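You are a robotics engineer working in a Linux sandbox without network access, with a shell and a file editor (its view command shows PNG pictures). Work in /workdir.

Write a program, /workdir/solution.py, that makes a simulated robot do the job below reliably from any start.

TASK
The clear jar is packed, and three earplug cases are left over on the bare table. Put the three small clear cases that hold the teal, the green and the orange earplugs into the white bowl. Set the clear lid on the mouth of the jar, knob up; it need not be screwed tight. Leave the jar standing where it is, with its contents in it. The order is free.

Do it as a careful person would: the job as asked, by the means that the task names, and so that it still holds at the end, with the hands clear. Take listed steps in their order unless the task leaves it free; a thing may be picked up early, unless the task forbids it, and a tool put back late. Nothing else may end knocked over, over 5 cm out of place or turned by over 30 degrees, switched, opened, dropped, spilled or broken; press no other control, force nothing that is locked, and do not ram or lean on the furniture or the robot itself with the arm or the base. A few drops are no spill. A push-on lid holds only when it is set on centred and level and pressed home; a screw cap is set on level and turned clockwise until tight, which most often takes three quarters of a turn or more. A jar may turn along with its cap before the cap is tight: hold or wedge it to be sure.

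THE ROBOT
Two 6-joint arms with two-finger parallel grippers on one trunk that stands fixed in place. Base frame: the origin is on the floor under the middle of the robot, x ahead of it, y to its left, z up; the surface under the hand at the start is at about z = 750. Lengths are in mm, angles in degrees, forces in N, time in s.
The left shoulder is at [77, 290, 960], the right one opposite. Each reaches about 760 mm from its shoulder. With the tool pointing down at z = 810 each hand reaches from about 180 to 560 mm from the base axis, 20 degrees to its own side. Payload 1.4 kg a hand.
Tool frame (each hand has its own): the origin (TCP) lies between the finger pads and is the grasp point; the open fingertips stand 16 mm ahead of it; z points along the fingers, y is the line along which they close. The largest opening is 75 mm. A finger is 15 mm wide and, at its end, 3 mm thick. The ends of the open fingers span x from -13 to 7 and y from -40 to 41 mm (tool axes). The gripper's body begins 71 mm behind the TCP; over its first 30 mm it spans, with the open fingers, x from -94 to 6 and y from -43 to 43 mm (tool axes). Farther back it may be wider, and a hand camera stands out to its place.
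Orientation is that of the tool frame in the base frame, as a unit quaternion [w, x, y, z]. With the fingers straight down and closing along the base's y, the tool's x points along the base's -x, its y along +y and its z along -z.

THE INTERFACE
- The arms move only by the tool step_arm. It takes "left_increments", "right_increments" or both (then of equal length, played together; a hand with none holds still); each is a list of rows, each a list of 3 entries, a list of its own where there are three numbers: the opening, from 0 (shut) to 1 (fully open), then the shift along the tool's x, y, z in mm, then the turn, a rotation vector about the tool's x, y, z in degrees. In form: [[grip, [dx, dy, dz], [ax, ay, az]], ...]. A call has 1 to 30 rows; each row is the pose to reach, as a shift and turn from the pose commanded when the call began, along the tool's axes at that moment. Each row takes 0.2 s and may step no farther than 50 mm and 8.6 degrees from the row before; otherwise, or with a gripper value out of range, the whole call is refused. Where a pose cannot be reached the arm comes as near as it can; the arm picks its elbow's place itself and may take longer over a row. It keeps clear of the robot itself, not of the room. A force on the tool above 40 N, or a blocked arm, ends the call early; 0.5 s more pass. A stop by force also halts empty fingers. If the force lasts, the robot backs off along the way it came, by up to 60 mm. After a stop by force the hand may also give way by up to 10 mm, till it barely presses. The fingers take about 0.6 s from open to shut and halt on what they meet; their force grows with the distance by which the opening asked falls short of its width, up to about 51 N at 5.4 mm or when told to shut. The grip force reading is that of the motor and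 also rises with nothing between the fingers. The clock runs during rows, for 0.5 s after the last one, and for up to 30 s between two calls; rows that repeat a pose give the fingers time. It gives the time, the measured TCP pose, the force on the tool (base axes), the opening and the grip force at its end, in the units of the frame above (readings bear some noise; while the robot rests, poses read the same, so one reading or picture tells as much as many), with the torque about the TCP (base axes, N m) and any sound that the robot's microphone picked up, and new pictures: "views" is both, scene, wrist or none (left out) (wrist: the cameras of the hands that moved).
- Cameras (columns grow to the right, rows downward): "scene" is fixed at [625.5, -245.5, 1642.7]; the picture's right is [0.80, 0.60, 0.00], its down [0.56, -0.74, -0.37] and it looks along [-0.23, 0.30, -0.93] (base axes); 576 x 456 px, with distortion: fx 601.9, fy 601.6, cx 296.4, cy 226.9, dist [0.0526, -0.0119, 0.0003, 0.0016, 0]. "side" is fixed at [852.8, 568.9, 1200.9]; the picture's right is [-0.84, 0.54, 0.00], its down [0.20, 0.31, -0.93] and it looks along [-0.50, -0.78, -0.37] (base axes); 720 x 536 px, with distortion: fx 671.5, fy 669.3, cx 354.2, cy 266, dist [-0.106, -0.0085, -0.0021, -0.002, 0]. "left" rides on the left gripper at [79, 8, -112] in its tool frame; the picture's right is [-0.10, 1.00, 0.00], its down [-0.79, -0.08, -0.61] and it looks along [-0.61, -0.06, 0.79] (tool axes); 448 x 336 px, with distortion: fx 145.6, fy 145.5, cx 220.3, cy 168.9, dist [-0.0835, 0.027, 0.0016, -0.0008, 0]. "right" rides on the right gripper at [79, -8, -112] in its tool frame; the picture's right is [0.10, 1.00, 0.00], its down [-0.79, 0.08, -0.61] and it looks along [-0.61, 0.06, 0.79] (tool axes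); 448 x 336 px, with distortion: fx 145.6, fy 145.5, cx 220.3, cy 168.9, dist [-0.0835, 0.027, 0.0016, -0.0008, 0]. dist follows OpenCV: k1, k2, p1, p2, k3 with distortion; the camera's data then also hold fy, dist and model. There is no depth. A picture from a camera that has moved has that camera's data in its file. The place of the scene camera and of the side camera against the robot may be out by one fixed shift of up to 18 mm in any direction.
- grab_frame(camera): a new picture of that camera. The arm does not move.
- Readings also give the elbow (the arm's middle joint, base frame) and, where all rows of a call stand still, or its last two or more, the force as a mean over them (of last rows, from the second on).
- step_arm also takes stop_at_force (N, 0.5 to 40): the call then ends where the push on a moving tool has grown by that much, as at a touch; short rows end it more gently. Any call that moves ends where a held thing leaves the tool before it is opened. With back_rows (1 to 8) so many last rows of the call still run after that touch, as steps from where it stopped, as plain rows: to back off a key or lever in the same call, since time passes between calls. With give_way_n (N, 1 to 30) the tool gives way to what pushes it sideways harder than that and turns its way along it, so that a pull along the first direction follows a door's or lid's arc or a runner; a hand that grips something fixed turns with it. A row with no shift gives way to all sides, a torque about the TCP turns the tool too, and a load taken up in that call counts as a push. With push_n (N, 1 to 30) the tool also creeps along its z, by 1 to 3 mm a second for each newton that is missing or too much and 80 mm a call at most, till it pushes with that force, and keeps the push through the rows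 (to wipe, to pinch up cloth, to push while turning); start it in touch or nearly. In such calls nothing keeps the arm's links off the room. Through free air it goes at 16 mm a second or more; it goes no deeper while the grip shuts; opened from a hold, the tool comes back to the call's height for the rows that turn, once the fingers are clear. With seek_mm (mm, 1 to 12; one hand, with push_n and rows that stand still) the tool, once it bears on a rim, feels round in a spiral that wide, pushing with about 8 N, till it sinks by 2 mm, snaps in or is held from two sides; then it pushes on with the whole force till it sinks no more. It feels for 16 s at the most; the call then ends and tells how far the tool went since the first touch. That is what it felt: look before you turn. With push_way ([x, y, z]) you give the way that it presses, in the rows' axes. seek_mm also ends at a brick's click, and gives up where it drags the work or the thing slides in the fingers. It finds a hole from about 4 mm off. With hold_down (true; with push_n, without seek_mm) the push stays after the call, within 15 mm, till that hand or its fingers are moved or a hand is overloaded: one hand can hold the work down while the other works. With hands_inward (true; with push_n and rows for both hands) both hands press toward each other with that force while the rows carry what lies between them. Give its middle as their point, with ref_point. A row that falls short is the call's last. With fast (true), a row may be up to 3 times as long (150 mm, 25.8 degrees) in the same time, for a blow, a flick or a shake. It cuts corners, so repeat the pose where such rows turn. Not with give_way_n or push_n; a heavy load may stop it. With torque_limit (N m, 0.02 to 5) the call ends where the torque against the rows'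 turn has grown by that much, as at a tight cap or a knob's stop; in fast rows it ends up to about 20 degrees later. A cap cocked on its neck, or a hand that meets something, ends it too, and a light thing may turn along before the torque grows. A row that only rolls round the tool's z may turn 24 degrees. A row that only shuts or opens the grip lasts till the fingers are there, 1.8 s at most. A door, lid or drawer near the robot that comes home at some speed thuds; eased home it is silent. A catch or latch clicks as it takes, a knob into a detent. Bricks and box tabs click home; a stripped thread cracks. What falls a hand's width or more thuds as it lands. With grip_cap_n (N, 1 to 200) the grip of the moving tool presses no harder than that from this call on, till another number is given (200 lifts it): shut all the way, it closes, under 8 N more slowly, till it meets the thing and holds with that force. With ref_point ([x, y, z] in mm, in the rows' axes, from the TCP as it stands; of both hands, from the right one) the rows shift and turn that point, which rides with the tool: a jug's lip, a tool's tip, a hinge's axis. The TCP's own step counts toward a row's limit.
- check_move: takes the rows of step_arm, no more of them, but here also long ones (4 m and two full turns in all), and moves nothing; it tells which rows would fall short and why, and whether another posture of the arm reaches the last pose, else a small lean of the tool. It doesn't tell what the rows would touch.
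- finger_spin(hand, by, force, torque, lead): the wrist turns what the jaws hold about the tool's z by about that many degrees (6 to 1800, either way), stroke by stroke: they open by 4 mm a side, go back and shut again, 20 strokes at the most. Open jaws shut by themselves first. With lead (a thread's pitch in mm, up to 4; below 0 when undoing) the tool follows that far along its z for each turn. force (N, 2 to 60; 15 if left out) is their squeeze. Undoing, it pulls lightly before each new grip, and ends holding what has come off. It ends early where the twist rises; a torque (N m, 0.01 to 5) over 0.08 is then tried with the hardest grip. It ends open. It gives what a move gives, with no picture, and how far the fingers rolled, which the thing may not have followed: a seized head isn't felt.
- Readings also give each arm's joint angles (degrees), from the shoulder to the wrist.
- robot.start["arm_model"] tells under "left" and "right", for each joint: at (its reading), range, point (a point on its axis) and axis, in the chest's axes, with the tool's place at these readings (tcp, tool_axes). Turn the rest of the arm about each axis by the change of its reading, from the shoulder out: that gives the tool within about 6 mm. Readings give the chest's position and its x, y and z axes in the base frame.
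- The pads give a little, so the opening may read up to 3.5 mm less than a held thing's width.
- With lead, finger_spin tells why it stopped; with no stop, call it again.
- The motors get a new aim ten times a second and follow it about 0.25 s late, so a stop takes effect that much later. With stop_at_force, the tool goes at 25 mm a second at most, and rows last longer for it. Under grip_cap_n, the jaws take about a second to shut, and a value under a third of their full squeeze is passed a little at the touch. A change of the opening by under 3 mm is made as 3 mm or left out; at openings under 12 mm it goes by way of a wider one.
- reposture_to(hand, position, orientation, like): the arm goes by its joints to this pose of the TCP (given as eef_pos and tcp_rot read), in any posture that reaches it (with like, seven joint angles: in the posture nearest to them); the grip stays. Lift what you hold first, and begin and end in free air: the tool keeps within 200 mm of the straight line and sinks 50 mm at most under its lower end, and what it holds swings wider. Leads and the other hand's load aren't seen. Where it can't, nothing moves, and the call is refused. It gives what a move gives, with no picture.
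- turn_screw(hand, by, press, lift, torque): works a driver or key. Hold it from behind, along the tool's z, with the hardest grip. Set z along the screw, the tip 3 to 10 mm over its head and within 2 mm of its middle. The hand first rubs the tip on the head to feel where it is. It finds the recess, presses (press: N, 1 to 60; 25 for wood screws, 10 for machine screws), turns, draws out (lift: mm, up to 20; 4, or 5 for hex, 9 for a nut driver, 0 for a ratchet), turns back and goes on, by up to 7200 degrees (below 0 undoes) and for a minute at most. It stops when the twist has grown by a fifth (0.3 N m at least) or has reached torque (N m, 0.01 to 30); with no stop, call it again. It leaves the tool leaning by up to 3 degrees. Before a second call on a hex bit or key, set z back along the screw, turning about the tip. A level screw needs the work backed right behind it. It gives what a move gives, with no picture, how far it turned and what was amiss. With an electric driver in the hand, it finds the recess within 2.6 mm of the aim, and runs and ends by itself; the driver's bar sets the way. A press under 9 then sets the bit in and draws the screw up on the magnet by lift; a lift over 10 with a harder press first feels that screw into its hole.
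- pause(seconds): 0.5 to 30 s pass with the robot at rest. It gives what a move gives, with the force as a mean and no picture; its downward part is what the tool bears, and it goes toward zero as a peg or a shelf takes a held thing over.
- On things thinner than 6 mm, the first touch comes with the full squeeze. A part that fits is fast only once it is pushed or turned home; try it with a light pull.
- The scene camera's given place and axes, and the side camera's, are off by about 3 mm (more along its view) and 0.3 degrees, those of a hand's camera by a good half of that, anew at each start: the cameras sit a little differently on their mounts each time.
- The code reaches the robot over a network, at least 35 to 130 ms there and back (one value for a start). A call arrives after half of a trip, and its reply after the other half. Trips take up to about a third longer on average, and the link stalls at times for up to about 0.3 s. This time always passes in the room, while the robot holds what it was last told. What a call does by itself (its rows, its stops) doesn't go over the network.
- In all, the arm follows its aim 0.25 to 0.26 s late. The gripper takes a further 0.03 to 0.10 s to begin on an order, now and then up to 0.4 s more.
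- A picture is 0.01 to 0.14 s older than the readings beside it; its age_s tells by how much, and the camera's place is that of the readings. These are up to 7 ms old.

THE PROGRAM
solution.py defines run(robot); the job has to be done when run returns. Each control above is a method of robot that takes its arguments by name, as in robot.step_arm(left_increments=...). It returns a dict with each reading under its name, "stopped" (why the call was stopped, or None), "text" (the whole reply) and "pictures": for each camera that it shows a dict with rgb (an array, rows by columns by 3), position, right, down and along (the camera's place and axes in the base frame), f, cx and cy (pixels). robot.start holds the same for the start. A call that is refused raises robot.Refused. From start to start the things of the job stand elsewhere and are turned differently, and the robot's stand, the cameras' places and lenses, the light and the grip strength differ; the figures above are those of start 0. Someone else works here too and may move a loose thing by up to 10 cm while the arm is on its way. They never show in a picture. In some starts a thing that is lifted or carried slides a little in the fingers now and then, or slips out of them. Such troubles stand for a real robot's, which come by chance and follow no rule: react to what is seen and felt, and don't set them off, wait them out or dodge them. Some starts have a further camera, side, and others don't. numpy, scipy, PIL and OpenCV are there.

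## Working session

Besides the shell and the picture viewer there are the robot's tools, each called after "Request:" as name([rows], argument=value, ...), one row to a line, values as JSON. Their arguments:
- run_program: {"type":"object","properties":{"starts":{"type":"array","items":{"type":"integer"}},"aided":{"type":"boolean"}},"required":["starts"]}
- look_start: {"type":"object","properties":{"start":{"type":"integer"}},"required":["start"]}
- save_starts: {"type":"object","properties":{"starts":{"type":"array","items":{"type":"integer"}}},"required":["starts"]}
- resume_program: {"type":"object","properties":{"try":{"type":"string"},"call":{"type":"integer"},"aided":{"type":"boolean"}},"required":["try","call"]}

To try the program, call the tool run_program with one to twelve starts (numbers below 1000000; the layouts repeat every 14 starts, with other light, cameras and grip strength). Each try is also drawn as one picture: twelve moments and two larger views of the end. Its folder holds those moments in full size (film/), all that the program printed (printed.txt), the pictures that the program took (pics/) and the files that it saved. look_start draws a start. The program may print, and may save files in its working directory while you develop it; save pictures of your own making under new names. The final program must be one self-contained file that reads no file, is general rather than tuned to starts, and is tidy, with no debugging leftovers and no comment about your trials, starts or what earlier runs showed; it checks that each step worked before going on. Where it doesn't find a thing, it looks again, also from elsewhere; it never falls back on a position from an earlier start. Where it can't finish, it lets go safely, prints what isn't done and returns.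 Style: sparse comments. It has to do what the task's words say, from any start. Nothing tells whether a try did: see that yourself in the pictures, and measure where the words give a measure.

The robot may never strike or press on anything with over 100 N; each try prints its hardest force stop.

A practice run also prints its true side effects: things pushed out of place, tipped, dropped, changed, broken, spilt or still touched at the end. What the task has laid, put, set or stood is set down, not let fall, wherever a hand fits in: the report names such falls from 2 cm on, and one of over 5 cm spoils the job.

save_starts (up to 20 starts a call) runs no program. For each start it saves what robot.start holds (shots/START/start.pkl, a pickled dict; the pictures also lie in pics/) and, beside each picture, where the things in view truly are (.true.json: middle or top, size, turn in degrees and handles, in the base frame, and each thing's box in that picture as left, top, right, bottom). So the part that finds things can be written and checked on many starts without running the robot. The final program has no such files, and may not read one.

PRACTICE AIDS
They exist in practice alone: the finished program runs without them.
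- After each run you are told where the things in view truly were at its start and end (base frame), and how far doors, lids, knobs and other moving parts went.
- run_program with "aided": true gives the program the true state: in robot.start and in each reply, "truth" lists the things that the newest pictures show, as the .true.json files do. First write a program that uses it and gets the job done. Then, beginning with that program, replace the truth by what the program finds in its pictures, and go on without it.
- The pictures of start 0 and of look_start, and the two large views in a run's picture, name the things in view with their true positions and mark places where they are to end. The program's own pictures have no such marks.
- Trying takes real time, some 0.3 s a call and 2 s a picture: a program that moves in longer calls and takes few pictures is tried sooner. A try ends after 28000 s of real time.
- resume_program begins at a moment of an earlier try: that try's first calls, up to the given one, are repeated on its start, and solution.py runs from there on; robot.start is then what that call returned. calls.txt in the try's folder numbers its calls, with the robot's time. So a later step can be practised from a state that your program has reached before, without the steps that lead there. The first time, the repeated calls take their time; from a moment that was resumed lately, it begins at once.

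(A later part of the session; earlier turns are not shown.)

```bash
cd /workdir; grep -n -E "^\[(9[6-9]|1[0-3][0-9]|14[0-9])\]|reach|short" runs/024_start313/out.txt | grep -v -E "survey|look |hold |filled" | cut -c1-250 | head -42; echo; grep -E "^\[(16[0-9]|1[7-9][0-9])\]" runs/024_start316/out.txt | grep -E "lid 0|gain|seated|lift|grip " | cut -c1-200
```

```text
150:[97]   move right goal [ 230. -300.  980.] off [-1.2  0.2  0.1 -0.  -0.5  0. ] change [-12.51, -46.54, 37.88, 25.57, -1.68, 0.05] lag [-0.31, -0.27, 0.14, 0.71, -0.3, -0.05] F [2.25, 0.36, 1.08]
156:[99] check_move: right hand would fall short: row 4 (row 4: the arm would meet the robot's body; short by 5.0 mm and 0.0 degrees; no clear posture reaches the last pose from here; it does with the tool turned by [-12.0, 8.0, -1.0] degrees about t
157:[100] grasp [245.2 -37.2 768.5] [ 50.3  34.4 111.5  34.1  90.   35.7] z [  0.   0. -57.] cost 7.1 14
158:[101] check_move: right hand would fall short: row 4 (row 4: the arm would meet the robot's body; short by 5.0 mm and 0.0 degrees; no clear posture reaches the last pose from here; it does with the tool turned by [-12.0, 8.0, -1.0] degrees about 
159:[102] grasp [245.2 -37.2 768.5] [ 50.3  34.4 111.5  34.1  90.   35.7] z [  0.   0. -57.] cost 7.1 14
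160:[104]   move right goal [245.2 -37.2 868.5] off [ 1.9  0.5  0.4  0.2  0.2 -0.1] change [49.54, 36.81, -13.83, -23.85, 1.59, 35.05] lag [0.37, 0.35, -0.15, -0.41, 0.35, 0.36] F [-2.03, -3.85, 0.32]
162:[106] grasp [242.  -38.  769.3] [ 52.9  28.9 119.6  25.2  95.   38.1] z [  7.7   2.  -56.4] cost 4.4 14
163:[108]   move right goal [242.  -38.  817.3] off [ 0.8  0.9  2.1  0.2 -0.1 -0.1] change [2.9, -0.49, 12.53, -17.66, 4.41, 2.04] lag [0.21, -0.38, 0.59, -0.57, 0.16, 0.12] F [1.38, 1.3, 0.69]
165:[110]   move right goal [242.5 -36.8 791.3] off [-1.1 -0.7 -0.8 -0.1  0.   0. ] change [0.25, 4.11, 1.88, -5.8, 0.07, -0.16] lag [0.13, 0.52, 0.17, -0.25, 0.15, -0.23] F [-0.15, -0.32, 1.98]
167:[112] clock: 252.4
184:right hand out of reach, approached as far as the arm can: row 8 (row 8: the arm would meet the robot's body; short by 3.0 mm and 0.0 degrees)
188:[112] TROUBLE the right arm stopped: out of reach
189:[112] trouble
190:[113]   move right goal [242.1 -36.6 834. ] off [-2.1 -3.6 -5.8 -1.   0.4 -0.1] change [-0.0, -8.09, -4.58, 12.67, -0.0, -0.0] lag [-0.02, -1.24, -0.83, 0.72, -0.2, -0.04] F [0.54, -0.52, -2.53]
191:[115]   move right goal [ 230. -300.  980.] off [-4.2 -0.1 -0.8 -0.8 -0.  -0.2] change [-52.18, -34.37, 1.9, 39.58, -6.83, -37.49] lag [-0.86, 0.04, -0.52, 0.54, -1.06, -0.97] F [1.91, 1.48, 1.22]
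192:[116] reposture [ 0.2 -0.2 -0.1  0.   0.   0. ]
198:[118] grasp [244.  -37.4 769.3] [ 52.7  29.1 119.2  25.4  95.1  39.2] z [  7.7   1.8 -56.4] cost 10.1 14
199:[119] grasp [244.  -37.4 769.3] [ 52.7  29.1 119.2  25.4  95.1  39.2] z [  7.7   1.8 -56.4] cost 10.1 14
200:[121]   move right goal [244.  -37.4 869.3] off [ 1.1  0.9  1.1  0.3 -0.   0.1] change [51.24, 31.0, -7.36, -31.78, 5.97, 37.77] lag [0.31, 0.54, -0.4, -0.3, 0.29, 0.34] F [-1.73, -3.29, 0.09]
202:[123] grasp [244.4 -37.9 769.3] [ 52.6  29.1 119.3  25.3  94.9  37.9] z [  7.7   2.  -56.4] cost 10.0 14
203:[125]   move right goal [244.4 -37.9 817.3] off [-0.6  1.5  0.8  0.3  0.2  0.1] change [0.15, 5.52, 5.23, -10.03, -0.25, -0.86] lag [0.23, 0.53, 0.33, -0.39, 0.07, -0.2] F [0.36, 0.31, 1.64]
205:[127]   move right goal [244.  -37.6 791.3] off [ 0.   1.3  1.   0.3 -0.2  0.1] change [0.11, 3.7, 2.18, -5.71, 0.45, -0.07] lag [0.12, 0.76, 0.15, -0.11, 0.19, -0.23] F [0.84, -0.56, 2.35]
207:[129] clock: 282.6
224:right hand out of reach, approached as far as the arm can: row 9 (row 9: the arm would meet the robot's body; short by 3.0 mm and 0.0 degrees)
228:[129] TROUBLE the right arm stopped: out of reach
229:[129] trouble
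230:[130]   move right goal [244.4 -36.8 832.5] off [-1.9 -2.8 -5.  -0.9  0.6 -0.1] change [-0.0, -8.1, -4.52, 12.62, -0.0, -0.0] lag [0.01, -1.21, -0.69, 0.5, -0.03, -0.02] F [0.57, -0.13, -2.22]
231:[132]   move right goal [ 230. -300.  980.] off [-2.6  0.1  1.1 -0.9 -0.3 -0. ] change [-51.72, -35.04, 2.51, 39.64, -6.45, -37.24] lag [-1.08, -0.02, -0.08, 0.28, -1.07, -1.01] F [2.69, 1.01, 1.46]
232:[133] reposture [ 0.3 -0.1 -0.1 -0.1 -0.1 -0. ]
238:[139]   move left goal [353.8  64.6 873.1] off [-0.8  0.9 -3.1  0.2  0.7  0.1] change [59.04, 22.43, 4.19, -54.07, -0.53, 19.98] lag [0.29, 0.11, 0.4, -0.43, -0.17, 0.04] F [-0.13, 0.53, 1.27]
240:[143]   move left goal [354.   65.4 828. ] off [ 0.5  2.4 -2.   0.5  0.2  0.9] change [-2.38, 4.77, 5.65, -11.07, -2.45, -3.35] lag [-0.11, 0.06, 0.37, -0.42, -0.76, -0.66] F [-0.91, -0.71, 1.87]
242:[146]   move left goal [355.4  66.2 802.1] off [-0.8  2.1 -2.1  0.2  0.6  0.1] change [0.55, 4.39, 0.64, -4.07, 0.42, 0.58] lag [0.49, -0.1, 0.45, -0.74, 0.29, 0.17] F [-0.96, 1.06, 1.35]
243:[147]   move left goal [355.4  66.2 802.1] off [-0.   1.1 -2.1  0.2 -0.   0. ] change [0.27, -0.32, 0.08, -0.38, 0.23, 0.1] lag [0.57, -0.66, 0.26, -0.39, 0.19, 0.3] F [0.65, 0.46, -0.63]

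[160] lid 0.73 0.76 err [-11.9   3.8  -3.6   1.8   1.9  -1. ] knob [ 4.8 -1.3  7.5] rim 107.4 rel [-1.4  1.3 99.3] [-11.4   4.5] true None
[162] lid 0.75 0.78 err [-12.2   4.5  -3.4   1.8   1.9  -1.1] knob [ 5.5 -0.5  6.5] rim 103.2 rel [-0.7  0.7 95.3] [-11.1   4.6] true None
[164] lid 0.79 0.82 err [-12.3   3.9  -1.7   2.    1.9  -1.1] knob [ 5.8 -0.9  5.4] rim 96.4 rel [-1.   1.3 93.4] [-4.3  1.6] true None
[166]   grip 42 41.9 0.1
[168] lid 0.75 0.77 err [-12.7   3.3  -2.1   2.    1.6  -1.2] knob [12.3 -0.1 13.2] rim 97.0 rel [-0.2  0.7 91.5] [-7.7  2.8] true None
[168] gain 0.22541076532012932 [([0.77, 0.75], array([-0.2,  0.7, 91.6])), ([0.77, 0.75], array([-0.2,  0.7, 91.5]))]
[168] seated False
[179] lid 0.8 0.82 err [-12.4   2.9  -4.1   1.7   1.7  -1. ] knob [20.1 -2.3 39.7] rim 93.3 rel [-0.5  1.1 90.1] [-4.   2.6] true None
[179] gain 0.2100866139429627 [([0.82, 0.8], array([-0.5,  1.1, 90. ])), ([0.82, 0.8], array([-0.5,  1.1, 90.1]))]
[182] lid 0.76 0.79 err [-12.4   2.9  -2.6   1.9   1.7  -1.1] knob [ 7.9 -0.6 17.7] rim 94.5 rel [-0.5  0.8 91.5] [-4.4  1. ] true None
[182] gain 0.2000315534511815 [([0.79, 0.76], array([-0.5,  0.8, 91.5])), ([0.79, 0.76], array([-1.1,  1.1, 91.8]))]
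[185]   grip 0 17.1 24.0
[188] lift off [ 0.1 -0.6 12. ] [ 1.3 -5.  14.2] None
[191]   grip 42 41.9 0.1
```

```bash
cd /workdir && ls && wc -l src/*.py && cat src/d_job.py
```

```text
X.pkl
at.py
build.py
cal.py
cal.txt
cal2.py
cam.py
col.py
cr.py
crops.py
dev.py
e1.py
e2.py
e3.py
e4.py
e5.py
e6.py
e7.py
ed.py
ex.py
f1.py
kin.py
kin_c.py
mont.py
old
pics
runs
shape.json
shots
show.py
sm.sh
solution.py
src
start0
summ.py
t1.py
t10.py
t2.py
t3.py
t4.py
t5.py
t6.py
t7.py
t8.py
t9.py
tru.py
v
vis.py
x1.py
x2.py
x3.py
   67 src/a_head.py
  343 src/b_vision.py
  185 src/c_arm.py
  727 src/d_job.py
   41 src/z_dev.py
 1363 total
# The job

FLAT = [9, 9, 0.01, 0.01, 0.01, 20]
STEADY = [4, 4, 4, 1.2, 1.2, 1.2]
KNOB, TILT, SQUEEZE = 35 * UP, 9, 28
BESIDE, LEEWAY = 95, 10
IN_BOWL = np.array([(x, y, 22.0) for x in range(-48, 49, 3) for y in range(-48, 49, 3) if np.hypot(x, y) < 50])
MOUTH, SEAT, SEATED = 100.0, 91.0, 96.5
FAR = (5, 5, 3, 3, 3, 2, 2, 1.3, 1.3, 1.3)
NEAR = (3, 2, 2, 1.3, 1.3, 1.3)
LOOKOUTS = (300, -110, 200, 8), (470, -170, 200, 30), (300, 110, 200, 8), (470, 170, 200, 30)


class Job:
    def __init__(self, robot):
        self.robot = robot
        self.left, self.right = Arm(robot, "left"), Arm(robot, "right")
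        self.bowl, self.jar, self.lid = make_bowl(), make_jar(), make_lid()
        self.cases, self.stowed, self.on_its_way = [Case(1), Case(-1), Case(-1)], [], None
        self.contents, self.filled = 0.0, np.zeros((0, 2))
        self.vacant, self.hints = [], []
        self.held, self.hold = None, None
        self.lid_done, self.sought, self.tries = False, Counter(), Counter()

    def things(self):
        return [self.bowl, self.jar, self.lid, *self.cases]

    def standing(self, but=None):
        return [thing for thing in self.things() if thing.pose is not None and thing not in (self.held, but)]

    def missing(self):
        return [thing for thing in self.things() if thing.pose is None]

    def on_jar(self):
        return self.held is not self.lid and self.lid.pose is not None and self.lid.place[2] > TABLE + 50

    def rim(self):
        """The height of the highest point of the lid's rim; below the mouth's, it is over the neck all round."""
        return carry(self.lid.pose, cylinder(38, 0))[:, 2].max() - TABLE

    # Looking

    def fixed_view(self, camera):
        return View(self.robot.grab_frame(camera=camera)["pictures"][camera])

    def find(self, view, thing, cells, reach):
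        """The best score and pose of a thing on a free part of the table."""
        others = [other for other in self.standing(thing) if other.place[2] < TABLE + 50]

        def free(place):
            if any(apart(place, other.place) < 0.75 * (other.radius + thing.radius) - 8 for other in others):
                return False
            if not isinstance(thing, Case):
                return True
            middle = place + thing.height / 2 * UP
            sight = view.on_level(view.project(middle), TABLE + 30)
            if any(apart(sight, other.place) < other.radius - 15 for other in others if other in (self.bowl, self.jar)):
                return False
            return view.shows_plugs(middle, thing.warmth)

        guess = view.search(thing, cells, reach, free)[1]
        if guess is None:
            return 0.0, None
        turns = (0, 90) if isinstance(thing, Case) else (0,)
        return best_fit(view, thing, [guess @ pose([0, 0, 0], rot(a * UP)) for a in turns], FLAT)

    def locate(self, view, thing, least, within=np.inf):
        """Looks for a thing all over the table; a case may also have tumbled onto its edge."""
        steps = np.linspace(-300, 300, 6 if view.pose[2, 3] > TABLE + 350 else 13)
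        cells = [np.array([500 + x, y, TABLE]) for x in steps for y in steps]
        score, frame = self.find(view, thing, cells, 88)
        if isinstance(thing, Case) and score < 0.78:
            thing.tumble()
            other = self.find(view, thing, cells, 88)
            if other[0] > score + (0.05 if thing.on_edge else -0.05):
                score, frame = other
            else:
                thing.tumble()
        log("locate", thing.name, round(score, 2), getattr(thing, "on_edge", ""), frame is not None and frame[:3, 3], versus(thing, frame))  #D
        thing.pose = frame if score > least and apart(frame[:3, 3], view.pose[:3, 3]) < within else None
        if thing.pose is None and score > 0.28:
            self.hints.append((score, thing, frame[:3, 3]))
        return thing.pose is not None

    def survey(self, troubled):
        """Maps the table from the scene camera. Where that is dazzled, the map stands until there is trouble."""
        view = self.fixed_view("scene")
        jar, self.hints = self.jar.pose, []
        for thing in self.standing(self.lid if self.on_jar() else None):
            if troubled or not view.dazzled(thing.place):
                score, frame = fit(view, thing, thing.pose, FLAT)
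                thing.pose, thing.slack = frame if score > (0.55 if thing is self.jar else 0.64) else None, SURE
                log("survey", thing.name, round(score, 2), frame[:3, 3], versus(thing, frame))  #D
        for thing in self.missing():
            self.locate(view, thing, 0.56)
        if self.on_jar() and jar is not None and self.jar.pose is not None:
            self.lid.pose = pose(self.jar.place - jar[:3, 3]) @ self.lid.pose
        self.check_bowl(view)
        if not self.cases:
            for case in list(self.stowed):
                if self.locate(view, case, 0.7):
                    self.stowed.remove(case)
                    self.cases.append(case)
        snap(view, {thing: thing.pose for thing in self.standing()}, "survey")  #D

    def check_bowl(self, view):
        """Notes where plugs show in the bowl. The case that was on its way is in it only if that has changed."""
        case, self.on_its_way = self.on_its_way, None
        if self.bowl.pose is None or view.dazzled(self.bowl.place):
            return
        pixels = view.project(self.bowl.place + IN_BOWL)[:, ::-1].round().astype(int)
        if (pixels < 0).any() or (pixels >= view.clear.shape).any():
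            return
        tints = blur(view.tints[1], 1)[tuple(pixels.T)]
        tints -= np.median(tints)
        changed = np.sum(np.abs(tints - self.contents) > 0.04) > 12
        log("filled", np.sum(np.abs(tints) > 0.04), "changed", np.sum(np.abs(tints - self.contents) > 0.04))  #D
        self.contents, self.filled = tints, IN_BOWL[np.abs(tints) > 0.045, :2]
        if changed and case in self.missing():
            print(f"The {case.name} slipped from the fingers and lies in the bowl.")
            self.cases.remove(case)
            self.stowed.append(case)
        elif not changed and case in self.stowed:
            log("TROUBLE not seen in the bowl")  #D
            self.stowed.remove(case)
            self.cases.append(case)
            self.locate(view, case, 0.56)

    def look_out(self, x, y, height, pitch):
        arm, place = self.left if y > 0 else self.right, np.array([x, y, TABLE])
        pitch = self.pitch_for(arm, place, [height], pitch, 36, "lookout")
        self.travel(arm, pose(place + height * UP, facing(arm.bearing(place), pitch)))
        with suppress(Trouble):
            self.look(arm)
        view = arm.view()[0]
        found = [thing for thing in self.missing() if self.locate(view, thing, 0.62, 340)]
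        snap(view, {thing: thing.pose for thing in self.standing()}, "lookout")  #D
        for thing in found:
            thing.slack = ROUGH
        if found:
            self.look(arm)

    def search_by_hand(self):
        """Looks with the hands' cameras for what the scene camera does not show, then closely at faint likenesses."""
        def attempt(step, *where):
            with suppress(Trouble):
                step(*where)
            self.clear_away()

        if self.tries[self.lid] and self.lid.pose is None and self.jar.pose is not None:
            attempt(self.inspect_jar)
        for lookout in LOOKOUTS:
            if self.missing():
                attempt(self.look_out, *lookout)
        if self.missing() and "side" in self.robot.start["pictures"]:
            view = self.fixed_view("side")
            for thing in self.missing():
                self.locate(view, thing, np.inf)
        for _, thing, place in sorted(self.hints, key=lambda hint: -hint[0])[:5]:
            if thing.pose is None:
                log("hint", thing.name, place)  #D
                attempt(self.look_out, *place[:2].clip((250, -230), (680, 300)), 185, 20)
        self.sought = Counter({thing: self.sought[thing] + 1 for thing in self.missing()})

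    def inspect_jar(self):
        """Looks whether the lid has come to lie on the jar, and how."""
        arm = self.choose((self.left, self.right), self.jar_pitch)
        arm.grip = 45
        self.hover(arm, self.jar, lambda: pose(self.jar.place + 175 * UP,
                                               facing(arm.bearing(self.jar.place), self.jar_pitch(arm) - 6)))
        view = arm.view()[0]
        self.hide_contents(view)
        view.overlapping = [self.lid, self.jar]
        guesses = [pose(self.jar.place + z * UP) for z in (SEAT, MOUTH)]
        guesses += [pose(self.jar.place + MOUTH * UP + 8 * way(a), rot(14 * way(a + 90))) for a in range(0, 360, 60)]
        score, frame = best_fit(view, self.lid, guesses, [6, 6, 3, 10, 10, 1], NEAR)
        log("inspect", round(score, 2), round(view.gain(self.lid, frame, self.jar), 2), frame[:3, 3] - self.jar.place, frame[:2, 2] * 57.3, lid_truth())  #D
        snap(view, {self.lid: frame, self.jar: self.jar.pose}, "inspect")  #D
        if score > 0.5 and view.gain(self.lid, frame, self.jar) > 0.04:
            self.lid.pose = frame

    def check_grip(self, arm):
        if self.held is not None and arm.opening < 10:
            raise Trouble(f"the {self.held.name} slipped")

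    def hand_view(self, arm):
        self.check_grip(arm)
        view, mount = arm.view()
        if self.held is not None:
            score, frame = fit(view, self.held, arm.tool @ self.hold, [5, 5, 5, 8, 8, 1], (4, 3, 3, 2, 2, 1.3, 1.3))
            log("hold", round(score, 2), gap(frame, arm.tool @ self.hold), arm.opening)  #D
            snap(view, {self.held: frame}, "hold")  #D
            if score > (0.5 if self.held is self.lid else 0.7):
                self.hold = np.linalg.inv(arm.tool) @ frame
            view.hide(carry(arm.tool @ self.hold, self.held.hull))
        return view, mount

    def hide_contents(self, view):
        if self.jar.pose is not None:
            view.hide(carry(self.jar.pose, cylinder(23, 1, 39)), 2)

    def follow(self, view, thing):
        """Looks round a thing's old place in case someone has moved it."""
        cells = [thing.place + (x, y, 0) for x in range(-100, 101, 50) for y in range(-100, 101, 50)]
        score, frame = self.find(view, thing, cells, 38)
        log("follow", thing.name, round(score, 2), frame is not None and frame[:3, 3] - thing.place)  #D
        if score > 0.68:
            thing.pose = frame
        return score > 0.68

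    def match(self, arm, view, mount, things, target, near):
        """Fits the view to the map; after a long move the arm may sag otherwise than before."""
        spread = STEADY if near else [9, 9, 9, 2.5, 2.5, 2.5] if arm.seen else [15, 15, 15, 5, 5, 5]
        clear, fits = view.clear, []
        for sag in [0] if near else [0, 18, -18]:
            view.pose, view.clear = raised(arm.tool, -sag) @ mount, clear.copy()
            if not near:
                aim_camera(view, things, 35 if arm.seen else 45)
            self.hide_contents(view)
            tool, frames, scores = register(view, things, target, mount, arm.tool, spread, NEAR if near else FAR)
            log("look", target and target.name, sag or "", "err", gap(tool, arm.read), "moved", target and gap(frames[target], target.pose)[[0, 1, 5]], {t.name[:3] + str(i): round(s, 2) for i, (t, s) in enumerate(scores.items())})  #D
            fits.append((tool, frames, scores))
            if scores.get(target, max(scores.values())) > 0.75:
                break
        view.clear = clear
        return max(fits, key=lambda found: sum(found[2].values()) + 2 * found[2].get(target, 0))

    def look(self, arm, target=None, near=False):
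        """Corrects the tool's pose and the target's from the hand camera."""
        view, mount = self.hand_view(arm)
        things = self.standing(self.lid if self.on_jar() else None)
        if not things:
            raise Trouble("there is nothing to go by")
        for again in not near, False:
            tool, frames, scores = self.match(arm, view, mount, things, target, near)
            error, best = gap(tool, arm.read), max(scores.values())
            view.pose = tool @ mount  #D
            snap(view, frames, "look")  #D
            sound = norm(error[:3]) < 55 and norm(error[3:]) < 15
            lost = [thing for thing, score in scores.items()
                    if (score < 0.5 if thing is target else score and score < 0.25)]
            view.pose = (tool if sound and best > 0.7 else arm.tool) @ mount
            if not again or not sum(self.follow(view, thing) for thing in (lost if sound else things)):
                break
        # Glare can wash the target out; a faint match does where the tool's pose is known from elsewhere.
        if not sound or scores.get(target, best) < (0.25 if near or best > 0.7 else 0.5):
            raise Trouble(f"the {target.name if target else 'table'} does not look as expected")
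        arm.error, arm.seen = error, True
        for thing in things:
            if thing is target or thing.slack > SURE and scores[thing] > 0.65:
                thing.pose, thing.slack = frames[thing], max(SURE, thing.slack / 1.6)

    def fit_mouth(self, view, mount, guess, lid, spread):
        """Fits the jar and the lid by turns. Returns their scores and poses, and the tool's pose."""
        view.pose, jar = guess @ mount, self.jar.pose
        tool, in_hand = guess, np.linalg.inv(guess) @ lid
        now = in_hand
        for sigmas in (4, 3), (2, 2), (1.3, 1.3), (1.3, 1.3):
            self.lid.pose = tool @ now
            tool, frames, scores = register(view, self.standing(self.lid), self.jar, mount, guess, STEADY, sigmas)
            self.jar.pose = frames[self.jar]
            score, lid = fit(view, self.lid, tool @ in_hand, spread, sigmas, tool @ now)
            now = np.linalg.inv(tool) @ lid
        self.jar.pose = jar
        return (scores[self.jar], score), frames[self.jar], lid, tool

    def look_at_mouth(self, arm):
        """Measures the lid against the jar where the two overlap in the picture."""
        self.check_grip(arm)
        view, mount = arm.view()
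        self.hide_contents(view)
        view.overlapping = [self.lid, self.jar]
        if self.held is self.lid:
            guesses, spread = [arm.tool @ self.hold], [1.5, 1.5, 1.5, 2, 2, 1]
        else:
            guesses, spread = [self.lid.pose, raised(self.jar.pose, SEAT)], [4, 4, 4, 7, 7, 1]
        fits = [self.fit_mouth(view, mount, arm.tool, guess, spread) for guess in guesses]
< truncated lines 336-473 >
...6)):
            azimuth = heading(case.pose[:3, 0]) + 90 * quarter + skew
            roll = (azimuth - arm.bearing(case.place) + 180) % 360 - 180
            if abs(roll) < 110:
                axes = facing(azimuth, pitch, lean)
                cost = 0.3 * abs(pitch - 8) + 1.2 * abs(lean) + abs(skew) + 14 * (quarter % 2 == 0)
                cost += 0.5 * abs(roll - swing) if swing else 0.1 * abs(roll)
                middle = case.place + case.height / 2 * UP - axes @ [-2, 0, 9]
                options.append((cost + 0.05 * norm(turn(axes @ arm.tool[:3, :3].T)),
                                pose([*middle[:2], TABLE + 2.5 - (fingers @ axes[2]).min()], axes)))
        for least in 14, 6:
            for _, grasp in sorted(options, key=lambda option: option[0]):
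                column = [raised(grasp, z) for z in (100, 60, 30, 0)]
                if (arm.reaches(grasp) and self.room(column, 56, case) > least and arm.reaches(column[0])
                        and arm.allowed(column)):
                    log("grasp", grasp[:3, 3], arm.solve(grasp)[0], "z", grasp[:3, 2] * 57, "cost", round(_, 1), least)  #D
                    return grasp
        raise Trouble(f"the {case.name} cannot be reached")

    def pick_case(self, arm, case):
        arm.grip = 56
        self.hover(arm, case, lambda: raised(self.case_grasp(arm, case), 100))
        offset = np.linalg.inv(case.pose) @ self.case_grasp(arm, case)
        self.travel(arm, raised(case.pose @ offset, 48), 15)
        self.look(arm, case, True)
        arm.move(raised(case.pose @ offset, 22 + case.height - 18), 10, (3, 3, 6))
        self.look(arm, case, True)
        arm.move(case.pose @ offset, 6, (2.5, 2.5, 2))
        self.take(arm, case, (29, 41))
        self.lift(arm)

    def pitch_for(self, arm, place, heights, least, elbow, what):
        """The steepest pitch, in the arm's own plane, at which it reaches these heights over a place."""
        for bend, pitches in (elbow, range(least, 55, 2)), (18, range(40, 71, 2)):
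            for pitch in pitches:
                if all(arm.reaches(pose(place + z * UP, facing(arm.bearing(place), pitch)), bend) for z in heights):
                    return pitch
        raise Trouble(f"the {what} is out of reach")

    def bowl_pitch(self, arm):
        return self.pitch_for(arm, self.bowl.place + 20 * way(arm.bearing(self.bowl.place)), (35, 100), 16, 36, "bowl")

    def bowl_spot(self, arm):
        """The lowest pose at which the held case rests in the bowl; the first one goes to the far side."""
        azimuth = arm.bearing(self.bowl.place)
        axes = facing(azimuth, self.bowl_pitch(arm))
        middle = axes @ carry(self.hold, self.held.height / 2 * UP)
        points = np.vstack([carry(self.hold, self.held.hull), hand_points(46)]) @ axes.T - middle
        options = []
        for radius, angle in [(0, 0), *itertools.product((11, 20, 25), range(0, 360, 30))]:
            spot = radius * way(azimuth + angle)
            flat = (points + spot)[:, :2]
            floor = self.bowl.top(np.hypot(*flat.T))
            covered = (np.linalg.norm(flat[:, None] - self.filled, axis=2) < 8).any(1)
            height = (np.where(covered, np.maximum(floor, 30), floor) - points[:, 2]).max()
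            cost = height if len(self.filled) else height + 0.8 * norm(spot - 20 * way(azimuth))
            options.append((cost, self.bowl.place + spot + height * UP - middle))
        log("bowl spot", self.bowl_pitch(arm), min(options, key=lambda option: option[0])[1] + middle - self.bowl.place)  #D
        return pose(min(options, key=lambda option: option[0])[1], axes)

    def over_rim(self, arm, offset, leeway):
        """The pose that has the held case so far off the bowl's axis, and by leeway higher than its rim."""
        axes = facing(arm.bearing(self.bowl.place), self.bowl_pitch(arm))
        lowest = (np.vstack([carry(self.hold, self.held.hull), finger_points(arm.opening, 1)]) @ axes[2]).min()
        place = self.bowl.place + offset - axes @ carry(self.hold, self.held.height / 2 * UP)
        return pose([*place[:2], TABLE + self.bowl.height + leeway - lowest], axes)

    def bowl_side(self, arm):
        """A free side of the bowl, from which the hand does not hide it."""
        def cost(angle):
            return 2 * abs(abs(angle) - 110) + apart(self.bowl.place + BESIDE * way(azimuth + angle), arm.tool[:3, 3])

        azimuth = arm.bearing(self.bowl.place)
        for least, angle in itertools.product((20, 6), sorted(range(-170, 180, 20), key=cost)):
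            side = way(azimuth + angle)
            poses = [self.over_rim(arm, out * side, leeway) for out, leeway in ((BESIDE, 40), (BESIDE, 5), (50, 5))]
            if self.room(poses, arm.opening, self.bowl) > least and all(arm.reaches(frame, 15, 2) for frame in poses):
                log("side", angle, self.bowl_pitch(arm), least)  #D
                return side
        raise Trouble("there is no room beside the bowl")

    def rise_for_rim(self, arm):
        """Looks at the bowl. If that is unclear, or the case has pushed it, the hand rises; returns by how much."""
        before = self.bowl.place
        with suppress(Trouble):
            self.look(arm, self.bowl, True)
            if apart(before, self.bowl.place) < 7:
                return 0
        log("LEEWAY")  #D
        self.check_grip(arm)
        arm.move(raised(arm.tool, 10), 5)
        return 10

    def put_case(self, arm):
        """Looks from beside the bowl and crosses its rim low, so that a case that slips does not fall far."""
        case = self.held
        self.hover(arm, self.bowl, lambda: self.over_rim(arm, BESIDE * self.bowl_side(arm), 35), 20)
        side = self.bowl_side(arm)
        arm.move(self.over_rim(arm, BESIDE * side, LEEWAY), 5, (4, 4, 3), 3)
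        tell("crossing 95")  #D
        leeway = LEEWAY + self.rise_for_rim(arm)
        arm.move(self.over_rim(arm, (BESIDE - 7) * side, leeway), 5, (4, 4, 1.5), 3)
        arm.move(self.over_rim(arm, self.bowl.radius * side, leeway), 5)
        tell("crossing 58")  #D
        leeway += self.rise_for_rim(arm)
        middle = carry(self.bowl_spot(arm) @ self.hold, case.height / 2 * UP)
        arm.move(self.over_rim(arm, middle - self.bowl.place, leeway), 6, (5, 5, 8), 2)
        tell("crossing 0")  #D
        with suppress(Trouble):
            self.look(arm, self.bowl, True)
        arm.move(self.bowl_spot(arm), 5, (6, 6, 5), 2)
        self.release(arm, 46, 60)
        self.cases.remove(case)
        self.stowed.append(case)
        self.filled = np.vstack([self.filled, (carry(case.pose, 0.7 * case.hull) - self.bowl.place)[:, :2]])

    # The lid

    def jar_pitch(self, arm):
        return self.pitch_for(arm, self.jar.place, (120, 170), 26, 50, "jar")

    def lid_grasp(self, arm):
        knob, pitch = carry(self.lid.pose, KNOB), self.jar_pitch(arm)
        if self.on_jar():
            knob[2] += max(0, TABLE + SEAT - self.lid.place[2])
        liked = 0 if self.on_jar() else self.swing(self.lid) / 2
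        for least, swing in itertools.product((14, 6), sorted(range(-80, 81, 20), key=lambda a: abs(a - liked))):
            axes = facing(arm.bearing(knob) + swing, pitch)
            grasp = pose(knob - axes @ [-1, 0, 4], axes)
            column = [raised(grasp, z) for z in (45 if self.on_jar() else 85, 30, 0)]
            if self.room(column, 45, self.lid) > least and arm.reaches(grasp, 30) and arm.allowed(column):
                return grasp
        raise Trouble("the lid cannot be reached")

    def pick_lid(self, arm):
        def look():
            return self.look_at_mouth(arm) if self.on_jar() else self.look(arm, self.lid, True)

        arm.grip = 45
        if not self.on_jar():
            self.hover(arm, self.lid, lambda: raised(self.lid_grasp(arm), 85))
        self.travel(arm, raised(self.lid_grasp(arm), 40), 15)
        look()
        arm.move(raised(self.lid_grasp(arm), 14), 6, (2, 2, 5))
        look()
        arm.move(self.lid_grasp(arm), 4, (1.5, 1.5, 2))
        self.take(arm, self.lid, (13, 22))

    def at_neck(self, arm):
        if self.held is not self.lid or self.jar.pose is None:
            return False
        place = (arm.tool @ self.hold)[:3, 3]
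        return apart(place, self.jar.place) < 45 and 70 < place[2] - TABLE < MOUTH + 30

    def lift_off(self, arm):
        """Lifts the lid off the neck, unless the jar comes along: then the thread has caught it and it stays on."""
        low = arm.tool
        arm.move(raised(low, 12), 2, (9, 9, 3), 2)
        view = arm.view()[0]
        self.hide_contents(view)
        self.lid.pose, view.overlapping = arm.tool @ self.hold, [self.lid, self.jar]
        rise = gap(arm.tool, low)[:3]
        jar = best_fit(view, self.jar, [self.jar.pose, pose(rise) @ self.jar.pose], [1, 1, 8, 0.5, 0.5, 1], NEAR)[1]
        log("lift off", rise, jar[:3, 3] - self.jar.place, lid_truth())  #D
        if jar[2, 3] - TABLE > rise[2] / 2:
            arm.move(low, 2, (2, 2, 2), 2)
            self.release(arm, 42, 35)
            self.lid_done = True
            return False
        arm.move(raised(low, np.clip(TABLE + MOUTH + 47 - self.lid.place[2], 25, 45)), 4)
        return True

    def outwards(self, arm):
        return arm.bearing(self.jar.place) + self.swing(self.lid) / 4

    def over_jar(self, arm, height, out=0.0, tilt=0.0):
        """The tool's pose that has the held lid's rim at this height, so far out, its near edge tilted down."""
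        azimuth, axes = self.outwards(arm), arm.tool[:3, :3]
        axes = rot((azimuth - heading(axes[:, 1]) + 90) * UP) @ axes
        axes = rot(np.degrees(np.cross(axes @ self.hold[:3, 2], UP))) @ axes
        axes = rot(-tilt * way(azimuth + 90)) @ axes
        return pose(self.jar.place + height * UP + out * way(azimuth) - axes @ self.hold[:3, 3], axes)

    def steer_lid(self, arm, aim, *how):
        """Moves the lid over the mouth and looks. Returns how far out from the jar's axis it is, and how high."""
        arm.move(self.over_jar(arm, *aim), *how)
        self.look_at_mouth(arm)
        return (self.lid.place - self.jar.place) @ way(self.outwards(arm)), self.lid.place[2] - TABLE

    def hook_lid(self, arm, back):
        """The fit is too close to go straight down: the near edge is hooked over the neck and drawn in first."""
        self.steer_lid(arm, (MOUTH + 22, back, TILT), 5)
        self.steer_lid(arm, (MOUTH + 12, back, TILT), 3, (1.5, 1.5, 4), 3)
        for depth in 1, 4, 7:
            out, landed = self.steer_lid(arm, (MOUTH - depth, back, TILT), 2)
            if landed < MOUTH + 1:
                break
            if out > -3:
                return False
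        for _ in range(2):
            out, height = self.steer_lid(arm, (MOUTH - 4, max(1.5, out + 4), TILT), 1.5)
            if height < landed - 2:
                break
        for height in SEAT + 1, SEAT - 3:
            out = self.steer_lid(arm, (height, np.clip(out + 1, 1, 5), 1), 1.5)[0]
            if self.rim() < SEATED:
                return True
        return False

    def put_lid(self, arm):
        self.hover(arm, self.jar, lambda: self.over_jar(arm, MOUTH + 32), 18)
        for back in -6.5, -7.5, -5, -9:
            log("attempt", (-6.5, -7.5, -5, -9).index(back))  #D
            if self.hook_lid(arm, back):
                self.release(arm, 42, 8)
                return self.check_lid(arm)
            if not self.lift_off(arm):
                return
        raise Trouble("the lid does not go over the neck")

    def check_lid(self, arm):
        self.look_at_mouth(arm)
        self.lid_done = self.rim() < SEATED and apart(self.lid.place, self.jar.place) < 8
        log("seated", self.lid_done)  #D

    # The whole

    def choose(self, arms, *plans):
        for arm in arms:
            try:
                for plan in plans:
                    plan(arm)
                return arm
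            except Trouble:
                if arm is arms[-1]:
                    raise

    def stow(self, case):
        arm = self.choose((self.right, self.left), self.bowl_pitch, lambda arm: self.case_grasp(arm, case))
        self.pick_case(arm, case)
        self.on_its_way = case
        self.put_case(arm)

    def close_jar(self):
        arms = (self.right, self.left) if self.tries[self.lid] == 5 else (self.left, self.right)
        arm = self.choose(arms, self.lid_grasp)
        self.pick_lid(arm)
        if not self.at_neck(arm):
            self.lift(arm)
        elif not self.lift_off(arm):
            return
        self.put_lid(arm)

    def next_thing(self):
        """The case nearest to the bowl, the lid last; what gave trouble waits for the others."""
        ready = []
        if self.bowl.pose is not None:
            ready = sorted((case for case in self.cases if case.pose is not None),
                           key=lambda case: apart(case.place, self.bowl.place))
        if not self.lid_done and self.lid.pose is not None and self.jar.pose is not None:
            ready.append(self.lid)
        ready = [thing for thing in ready if self.tries[thing] < 6]
        return min(ready, key=lambda thing: self.tries[thing] // 2, default=None)

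    def work(self):
        troubled = False
        for _ in range(24):
            try:
                self.clear_away()
                self.survey(troubled)
                troubled = False
                if self.lid_done and not self.cases:
                    return
                if any(self.sought[thing] < 2 for thing in self.missing()):
                    self.search_by_hand()
                thing = self.next_thing()
                if thing is None:
                    if any(self.sought[thing] < 2 for thing in self.missing()):
                        continue
                    return
                self.tries[thing] += 1
                self.sought[thing] = 0
                if thing is self.lid:
                    self.close_jar()
                else:
                    self.stow(thing)
            except Trouble as trouble:
                troubled = True
                print(f"Beginning again: {trouble}.")
                log("TROUBLE", trouble)  #D
                tell("trouble")  #D

    def finish(self):
        for arm in self.right, self.left:
            with suppress(Trouble):
                if self.held is not None and arm.grip == 0:
                    self.let_go(arm)
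                self.withdraw(arm)
        for case in self.cases:
            print(f"Not done: the {case.name}", "was not found on the table, nor set into the bowl."
                  if case.pose is None else "is not in the bowl.")
        if not self.lid_done:
            print("Not done: the lid is not seated on the jar.")
        elif not self.cases:
            print("Done: the three cases are in the bowl and the lid is on the jar.")


def run(robot):
    job = Job(robot)
    try:
        job.work()
    finally:
        job.finish()
```

```bash
cd /workdir && cat src/a_head.py src/c_arm.py && cat build.py ed.py sm.sh
```

```text
"""Puts the three loose earplug cases into the bowl and sets the lid on the jar."""
import itertools
from collections import Counter
from contextlib import suppress

import cv2
import numpy as np
from scipy.spatial.transform import Rotation

TABLE = 750.0
UP = np.array([0.0, 0.0, 1.0])
SURE, ROUGH = 1.5, 16.0


class Trouble(Exception):
    """A step did not work out and has to be begun again."""


def rot(degrees):
    return Rotation.from_rotvec(np.radians(degrees)).as_matrix()


def turn(matrix):
    return np.degrees(Rotation.from_matrix(matrix).as_rotvec())


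def norm(vector):
    return float(np.linalg.norm(vector))


def apart(a, b):
    return norm(a[:2] - b[:2])


def heading(vector):
    return np.degrees(np.arctan2(vector[1], vector[0]))


def way(azimuth):
    return rot(azimuth * UP)[:, 0]


def pose(place, axes=np.eye(3)):
    return np.vstack([np.c_[axes, place], [0, 0, 0, 1]])


def carry(frame, points):
    return np.asarray(points) @ frame[:3, :3].T + frame[:3, 3]


def nudged(frame, change):
    """The pose shifted and turned about its own origin, in base axes."""
    return pose(frame[:3, 3] + change[:3], rot(change[3:]) @ frame[:3, :3])


def gap(goal, frame):
    return np.r_[goal[:3, 3] - frame[:3, 3], turn(goal[:3, :3] @ frame[:3, :3].T)]


def raised(frame, height):
    return pose(height * UP) @ frame


def cylinder(radius, *heights):
    return np.array([radius * way(a) + z * UP for a in range(0, 360, 20) for z in heights])


# Arms

def facing(azimuth, pitch=0.0, lean=0.0):
    """Tool axes with the fingers down, then swung forward by pitch and sideways by lean."""
    return rot(azimuth * UP) @ rot([lean, 0, 0]) @ rot([0, -pitch, 0]) @ np.diag([-1.0, 1.0, -1.0])


def finger_points(opening, side):
    points = []
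    for back in np.linspace(0, 1, 12):
        across = np.linspace(-5 - 89 * back, 7, 2 + int(6 * back))
        points += itertools.product(across, side * (opening / 2 + np.array([0, 3 + 19 * back])), [16 - 87 * back])
    return np.array(points)


def hand_points(opening):
    body = itertools.product(np.linspace(-96, 8, 5), np.linspace(-52, 52, 5), (-71, -100))
    wrist = itertools.product(np.linspace(-120, 15, 5), np.linspace(-58, 58, 5), (-115, -150, -190))
    camera = itertools.product((30, 60, 95), (-22, 22), (-98, -128))
    return np.vstack([finger_points(opening, 1), finger_points(opening, -1), *body, *wrist, *camera])


class Arm:
    JOINTS = [0, 1, 3, 4, 5, 6]
    FRICTION = np.array([0.15, 0.65, 0.4, 0.3, 0.12, 0.1])

    def __init__(self, robot, side):
        self.robot, self.side, self.state = robot, side, robot.start
        model = robot.start["arm_model"][side]
        chest = pose(robot.start["chest position"], np.array(robot.start["chest axes"]).T)
        self.zero = np.array(model["at"])[self.JOINTS]
        self.limits = np.array(model["range"])[self.JOINTS].T
        self.pivots = carry(chest, model["point"])[self.JOINTS]
        self.axles = np.array(model["axis"])[self.JOINTS] @ chest[:3, :3].T
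        self.axles /= np.linalg.norm(self.axles, axis=1, keepdims=True)
        self.home = chest @ pose(model["tcp"], np.array(model["tool_axes"]).T)
        self.aim = self.read
        self.error = np.zeros(6)
        self.lag = {1: self.FRICTION.copy(), -1: self.FRICTION.copy()}
        self.grip, self.seen, self.adrift = 75.0, False, False

    @property
    def read(self):
        return pose(self.state[self.side + "_eef_pos"],
                    Rotation.from_quat(np.roll(self.state[self.side + "_tcp_rot"], -1)).as_matrix())

    @property
    def tool(self):
        """Where the tool truly is: the reading, corrected by what the hand camera saw last."""
        return nudged(self.read, self.error)

    @property
    def opening(self):
        return self.state[self.side + "_opening"]

    def bearing(self, place):
        return heading(place - self.pivots[0])

    def forward(self, angles):
        chain, axles, pivots = np.eye(4), [], []
        for axle, pivot, spin in zip(self.axles, self.pivots, rot(self.axles * (angles - self.zero)[:, None])):
            axles.append(chain[:3, :3] @ axle)
            pivots.append(carry(chain, pivot))
            chain = chain @ pose(pivot - spin @ pivot, spin)
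        return chain @ self.home, np.array(axles), np.array(pivots)

    def solve(self, goal):
        """Joint angles for a pose as read, and by how much they miss it."""
        angles, weight = self.zero.copy(), np.array([1, 1, 1, 3.5, 3.5, 3.5])
        for _ in range(40):
            frame, axles, pivots = self.forward(angles)
            miss = gap(goal, frame) * weight
            if norm(miss) < 0.05:
                break
            slopes = np.c_[np.radians(np.cross(axles, frame[:3, 3] - pivots)), axles] * weight
            step = np.linalg.solve(slopes @ slopes.T + 0.01 * np.eye(6), slopes @ miss)
            angles = np.clip(angles + step * min(1, 20 / np.abs(step).max()), *self.limits)
        return angles, norm(miss)

    def reaches(self, goal, elbow=40, margin=5):
        angles, miss = self.solve(nudged(goal, -self.error))
        return miss < 1 and angles[2] > elbow and min(*(angles - self.limits[0]), *(self.limits[1] - angles)) > margin

    def rows(self, frames):
        steps = [np.linalg.inv(self.aim) @ frame for frame in frames]
        return {self.side + "_increments": [[self.grip / 75, step[:3, 3].tolist(), turn(step[:3, :3]).tolist()]
                                            for step in steps]}

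    def route(self, *goals):
        """Poses along the joints' straight way from the tool through the goals."""
        stops = [self.solve(frame)[0] for frame in (self.read, *(nudged(goal, -self.error) for goal in goals))]
        return [nudged(self.forward(angles)[0], self.error)
                for a, b in zip(stops, stops[1:]) for angles in np.linspace(a, b, 9)[1:]]

    def allowed(self, frames):
        rows = self.rows([nudged(frame, -self.error) for frame in frames])
        try:
            text = self.robot.check_move(**rows)["text"]
        except self.robot.Refused:
            return False
        if "every row is in reach" not in text: log("check_move:", text[:300])  #D
        return "every row is in reach" in text

    def play(self, frames, **options):
        for first in range(0, len(frames), 30):
            part = frames[first:first + 30]
            try:
                self.state = self.robot.step_arm(**self.rows(part), views="none", **options)
            except self.robot.Refused as refusal:
                raise Trouble(f"a move of the {self.side} arm was refused: {refusal}")
            self.aim = part[-1]
            if self.state["stopped"] or "out of reach" in self.state["text"]:
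                self.aim, self.adrift = self.read, True
                log(self.state["text"])  #D
                raise Trouble(f"the {self.side} arm stopped: {self.state['stopped'] or 'out of reach'}")

    def glide(self, start, end, stride, bow=0):
        """Takes up the joints' slack by aiming at start, then eases on to end."""
        frames = [self.forward(angles)[0] for angles in np.linspace(start, end, 5)]
        length = np.abs(np.diff([frame[:3, 3] for frame in frames], axis=0)).sum()
        count = int(max(length / stride, norm(gap(frames[-1], frames[0])[3:]) / 4, np.abs(end - start).max() / 5)) + 5
        left = 1 - np.arange(count + 1) / count
        stops = [end + s * (start - end) + 4 * s * (1 - s) * bow for s in left ** 3 * (4 - 3 * left)]
        stops = [(self.solve(self.aim)[0] + start) / 2, *stops, end, end]
        self.play([self.forward(angles)[0] for angles in stops])

    def move(self, goal, stride=24, within=None, tries=4):
        """Goes to a true pose, aiming each joint past it by the lag that its friction causes."""
        wanted, miss = self.solve(nudged(goal, -self.error))
        if miss > 3:
            raise Trouble(f"the {self.side} arm cannot reach there")
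        for _ in range(tries if within else 1):
            before = self.solve(self.read)[0]
            change = wanted - before
            lag = self.solve(self.aim)[0] - before
            lead = np.where(change > 0, self.lag[1], -self.lag[-1])
            stuck = (np.abs(change) < 1.5) & (lag * change > 0) & (np.abs(lag) > np.abs(lead))
            lead = np.where(stuck | (np.abs(change) < 0.06), lag.clip(-1.6, 1.6), lead)
            step, bow = gap(goal, self.tool), 0
            if norm(step[:3]) < 70:
                bow = self.solve(nudged(self.read, step / 2))[0] - (before + wanted) / 2
            self.glide(*np.clip([before + lead, wanted + lead], *self.limits), stride, bow)
            after = self.solve(self.read)[0]
            for sign, known in self.lag.items():
                slid = sign * (after - before) > 0.15
                now = np.clip(sign * (wanted + lead - after), 0, 2.2 * self.FRICTION)
                known[slid] = (known + now)[slid] / 2
            log("  move", self.side, "goal", goal[:3, 3], "off", gap(self.tool, goal), "change", change.round(2).tolist(), "lag", (wanted + lead - after).round(2).tolist(), "F", self.state[self.side + "_mean force"] if self.side + "_mean force" in self.state else None)  #D
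            if not within or (np.abs(gap(self.tool, goal)[:3]) < within).all():
                break

    def relax(self):
        """Takes the aim back to where the arm is, so that it presses on nothing."""
        angles = self.solve(self.read)[0]
        self.glide(angles, angles, 5)

    def recover_aim(self):
        """After a stop the commanded pose is unknown; an absolute move in free air sets it anew."""
        try:
            reply = self.robot.reposture_to(hand=self.side, position=self.state[self.side + "_eef_pos"],
                                            orientation=self.state[self.side + "_tcp_rot"],
                                            like=self.state[self.side + "_joint angles"])
        except self.robot.Refused:
            log("reposture refused")  #D
            return
        self.aim, self.adrift = self.read, False
        self.state = reply
        log("reposture", gap(self.read, self.aim))  #D

    def set_grip(self, width, force=200):
        self.grip = width
        self.play([self.aim] * 4, grip_cap_n=force)
        log("  grip", width, self.opening, self.state[self.side + "_grip_force"])  #D

    def view(self):
        """A picture from the hand's camera with the hand masked, and the camera's pose on the tool."""
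        view = View(self.robot.grab_frame(camera=self.side)["pictures"][self.side])
        mount = np.linalg.inv(self.read) @ view.pose
        view.pose = self.tool @ mount
        body = list(itertools.product((-96, 8), (-52, 52), (-68, -110)))
        for part in finger_points(self.opening, 1), finger_points(self.opening, -1), body:
            view.hide(carry(self.tool, part))
        return view, mount


import sys,re,glob
def source(final=False):
    t=''.join(open(f).read() for f in sorted(glob.glob('/workdir/src/[a-y]_*.py')))
    if final: t=''.join(l for l in t.splitlines(True) if not l.rstrip().endswith('#D'))
    return t
if __name__=='__main__':
    a=sys.argv[1:]
    t=source('final' in a)
    if 'final' not in a:
        t+='\n\n'+open('/workdir/src/z_dev.py').read()
        for f in a: t+='\n\n'+open(f).read()
    open('/workdir/solution.py','w').write(t); compile(t,'solution.py','exec')
class Ed:
    def __init__(s,p): s.p='/workdir/src/'+p; s.t=open(s.p).read()
    def sub(s,a,b,n=1):
        assert s.t.count(a)==n,(a,s.t.count(a)); s.t=s.t.replace(a,b)
    def between(s,a,b,new):
        i=s.t.index(a); j=s.t.index(b,i) if b else len(s.t); s.t=s.t[:i]+new+s.t[j:]
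    def save(s): open(s.p,'w').write(s.t)
for d in "$@"; do echo "== $d $(tail -1 $d/out.txt) $(grep -c ' lid 0' $d/out.txt) looks; rim $(grep ' lid 0' $d/out.txt | tail -1 | sed -E 's/.*rim ([0-9.]+).*/\1/')"; grep -E "TROUBLE|follow [a-z ]* (0.[6-9]|1.)|attempt [1-9]|check_move|Traceback|Error|reposture|seated False|inspect|lift off" $d/out.txt | cut -c1-170 | head -${N:-12}; done
```

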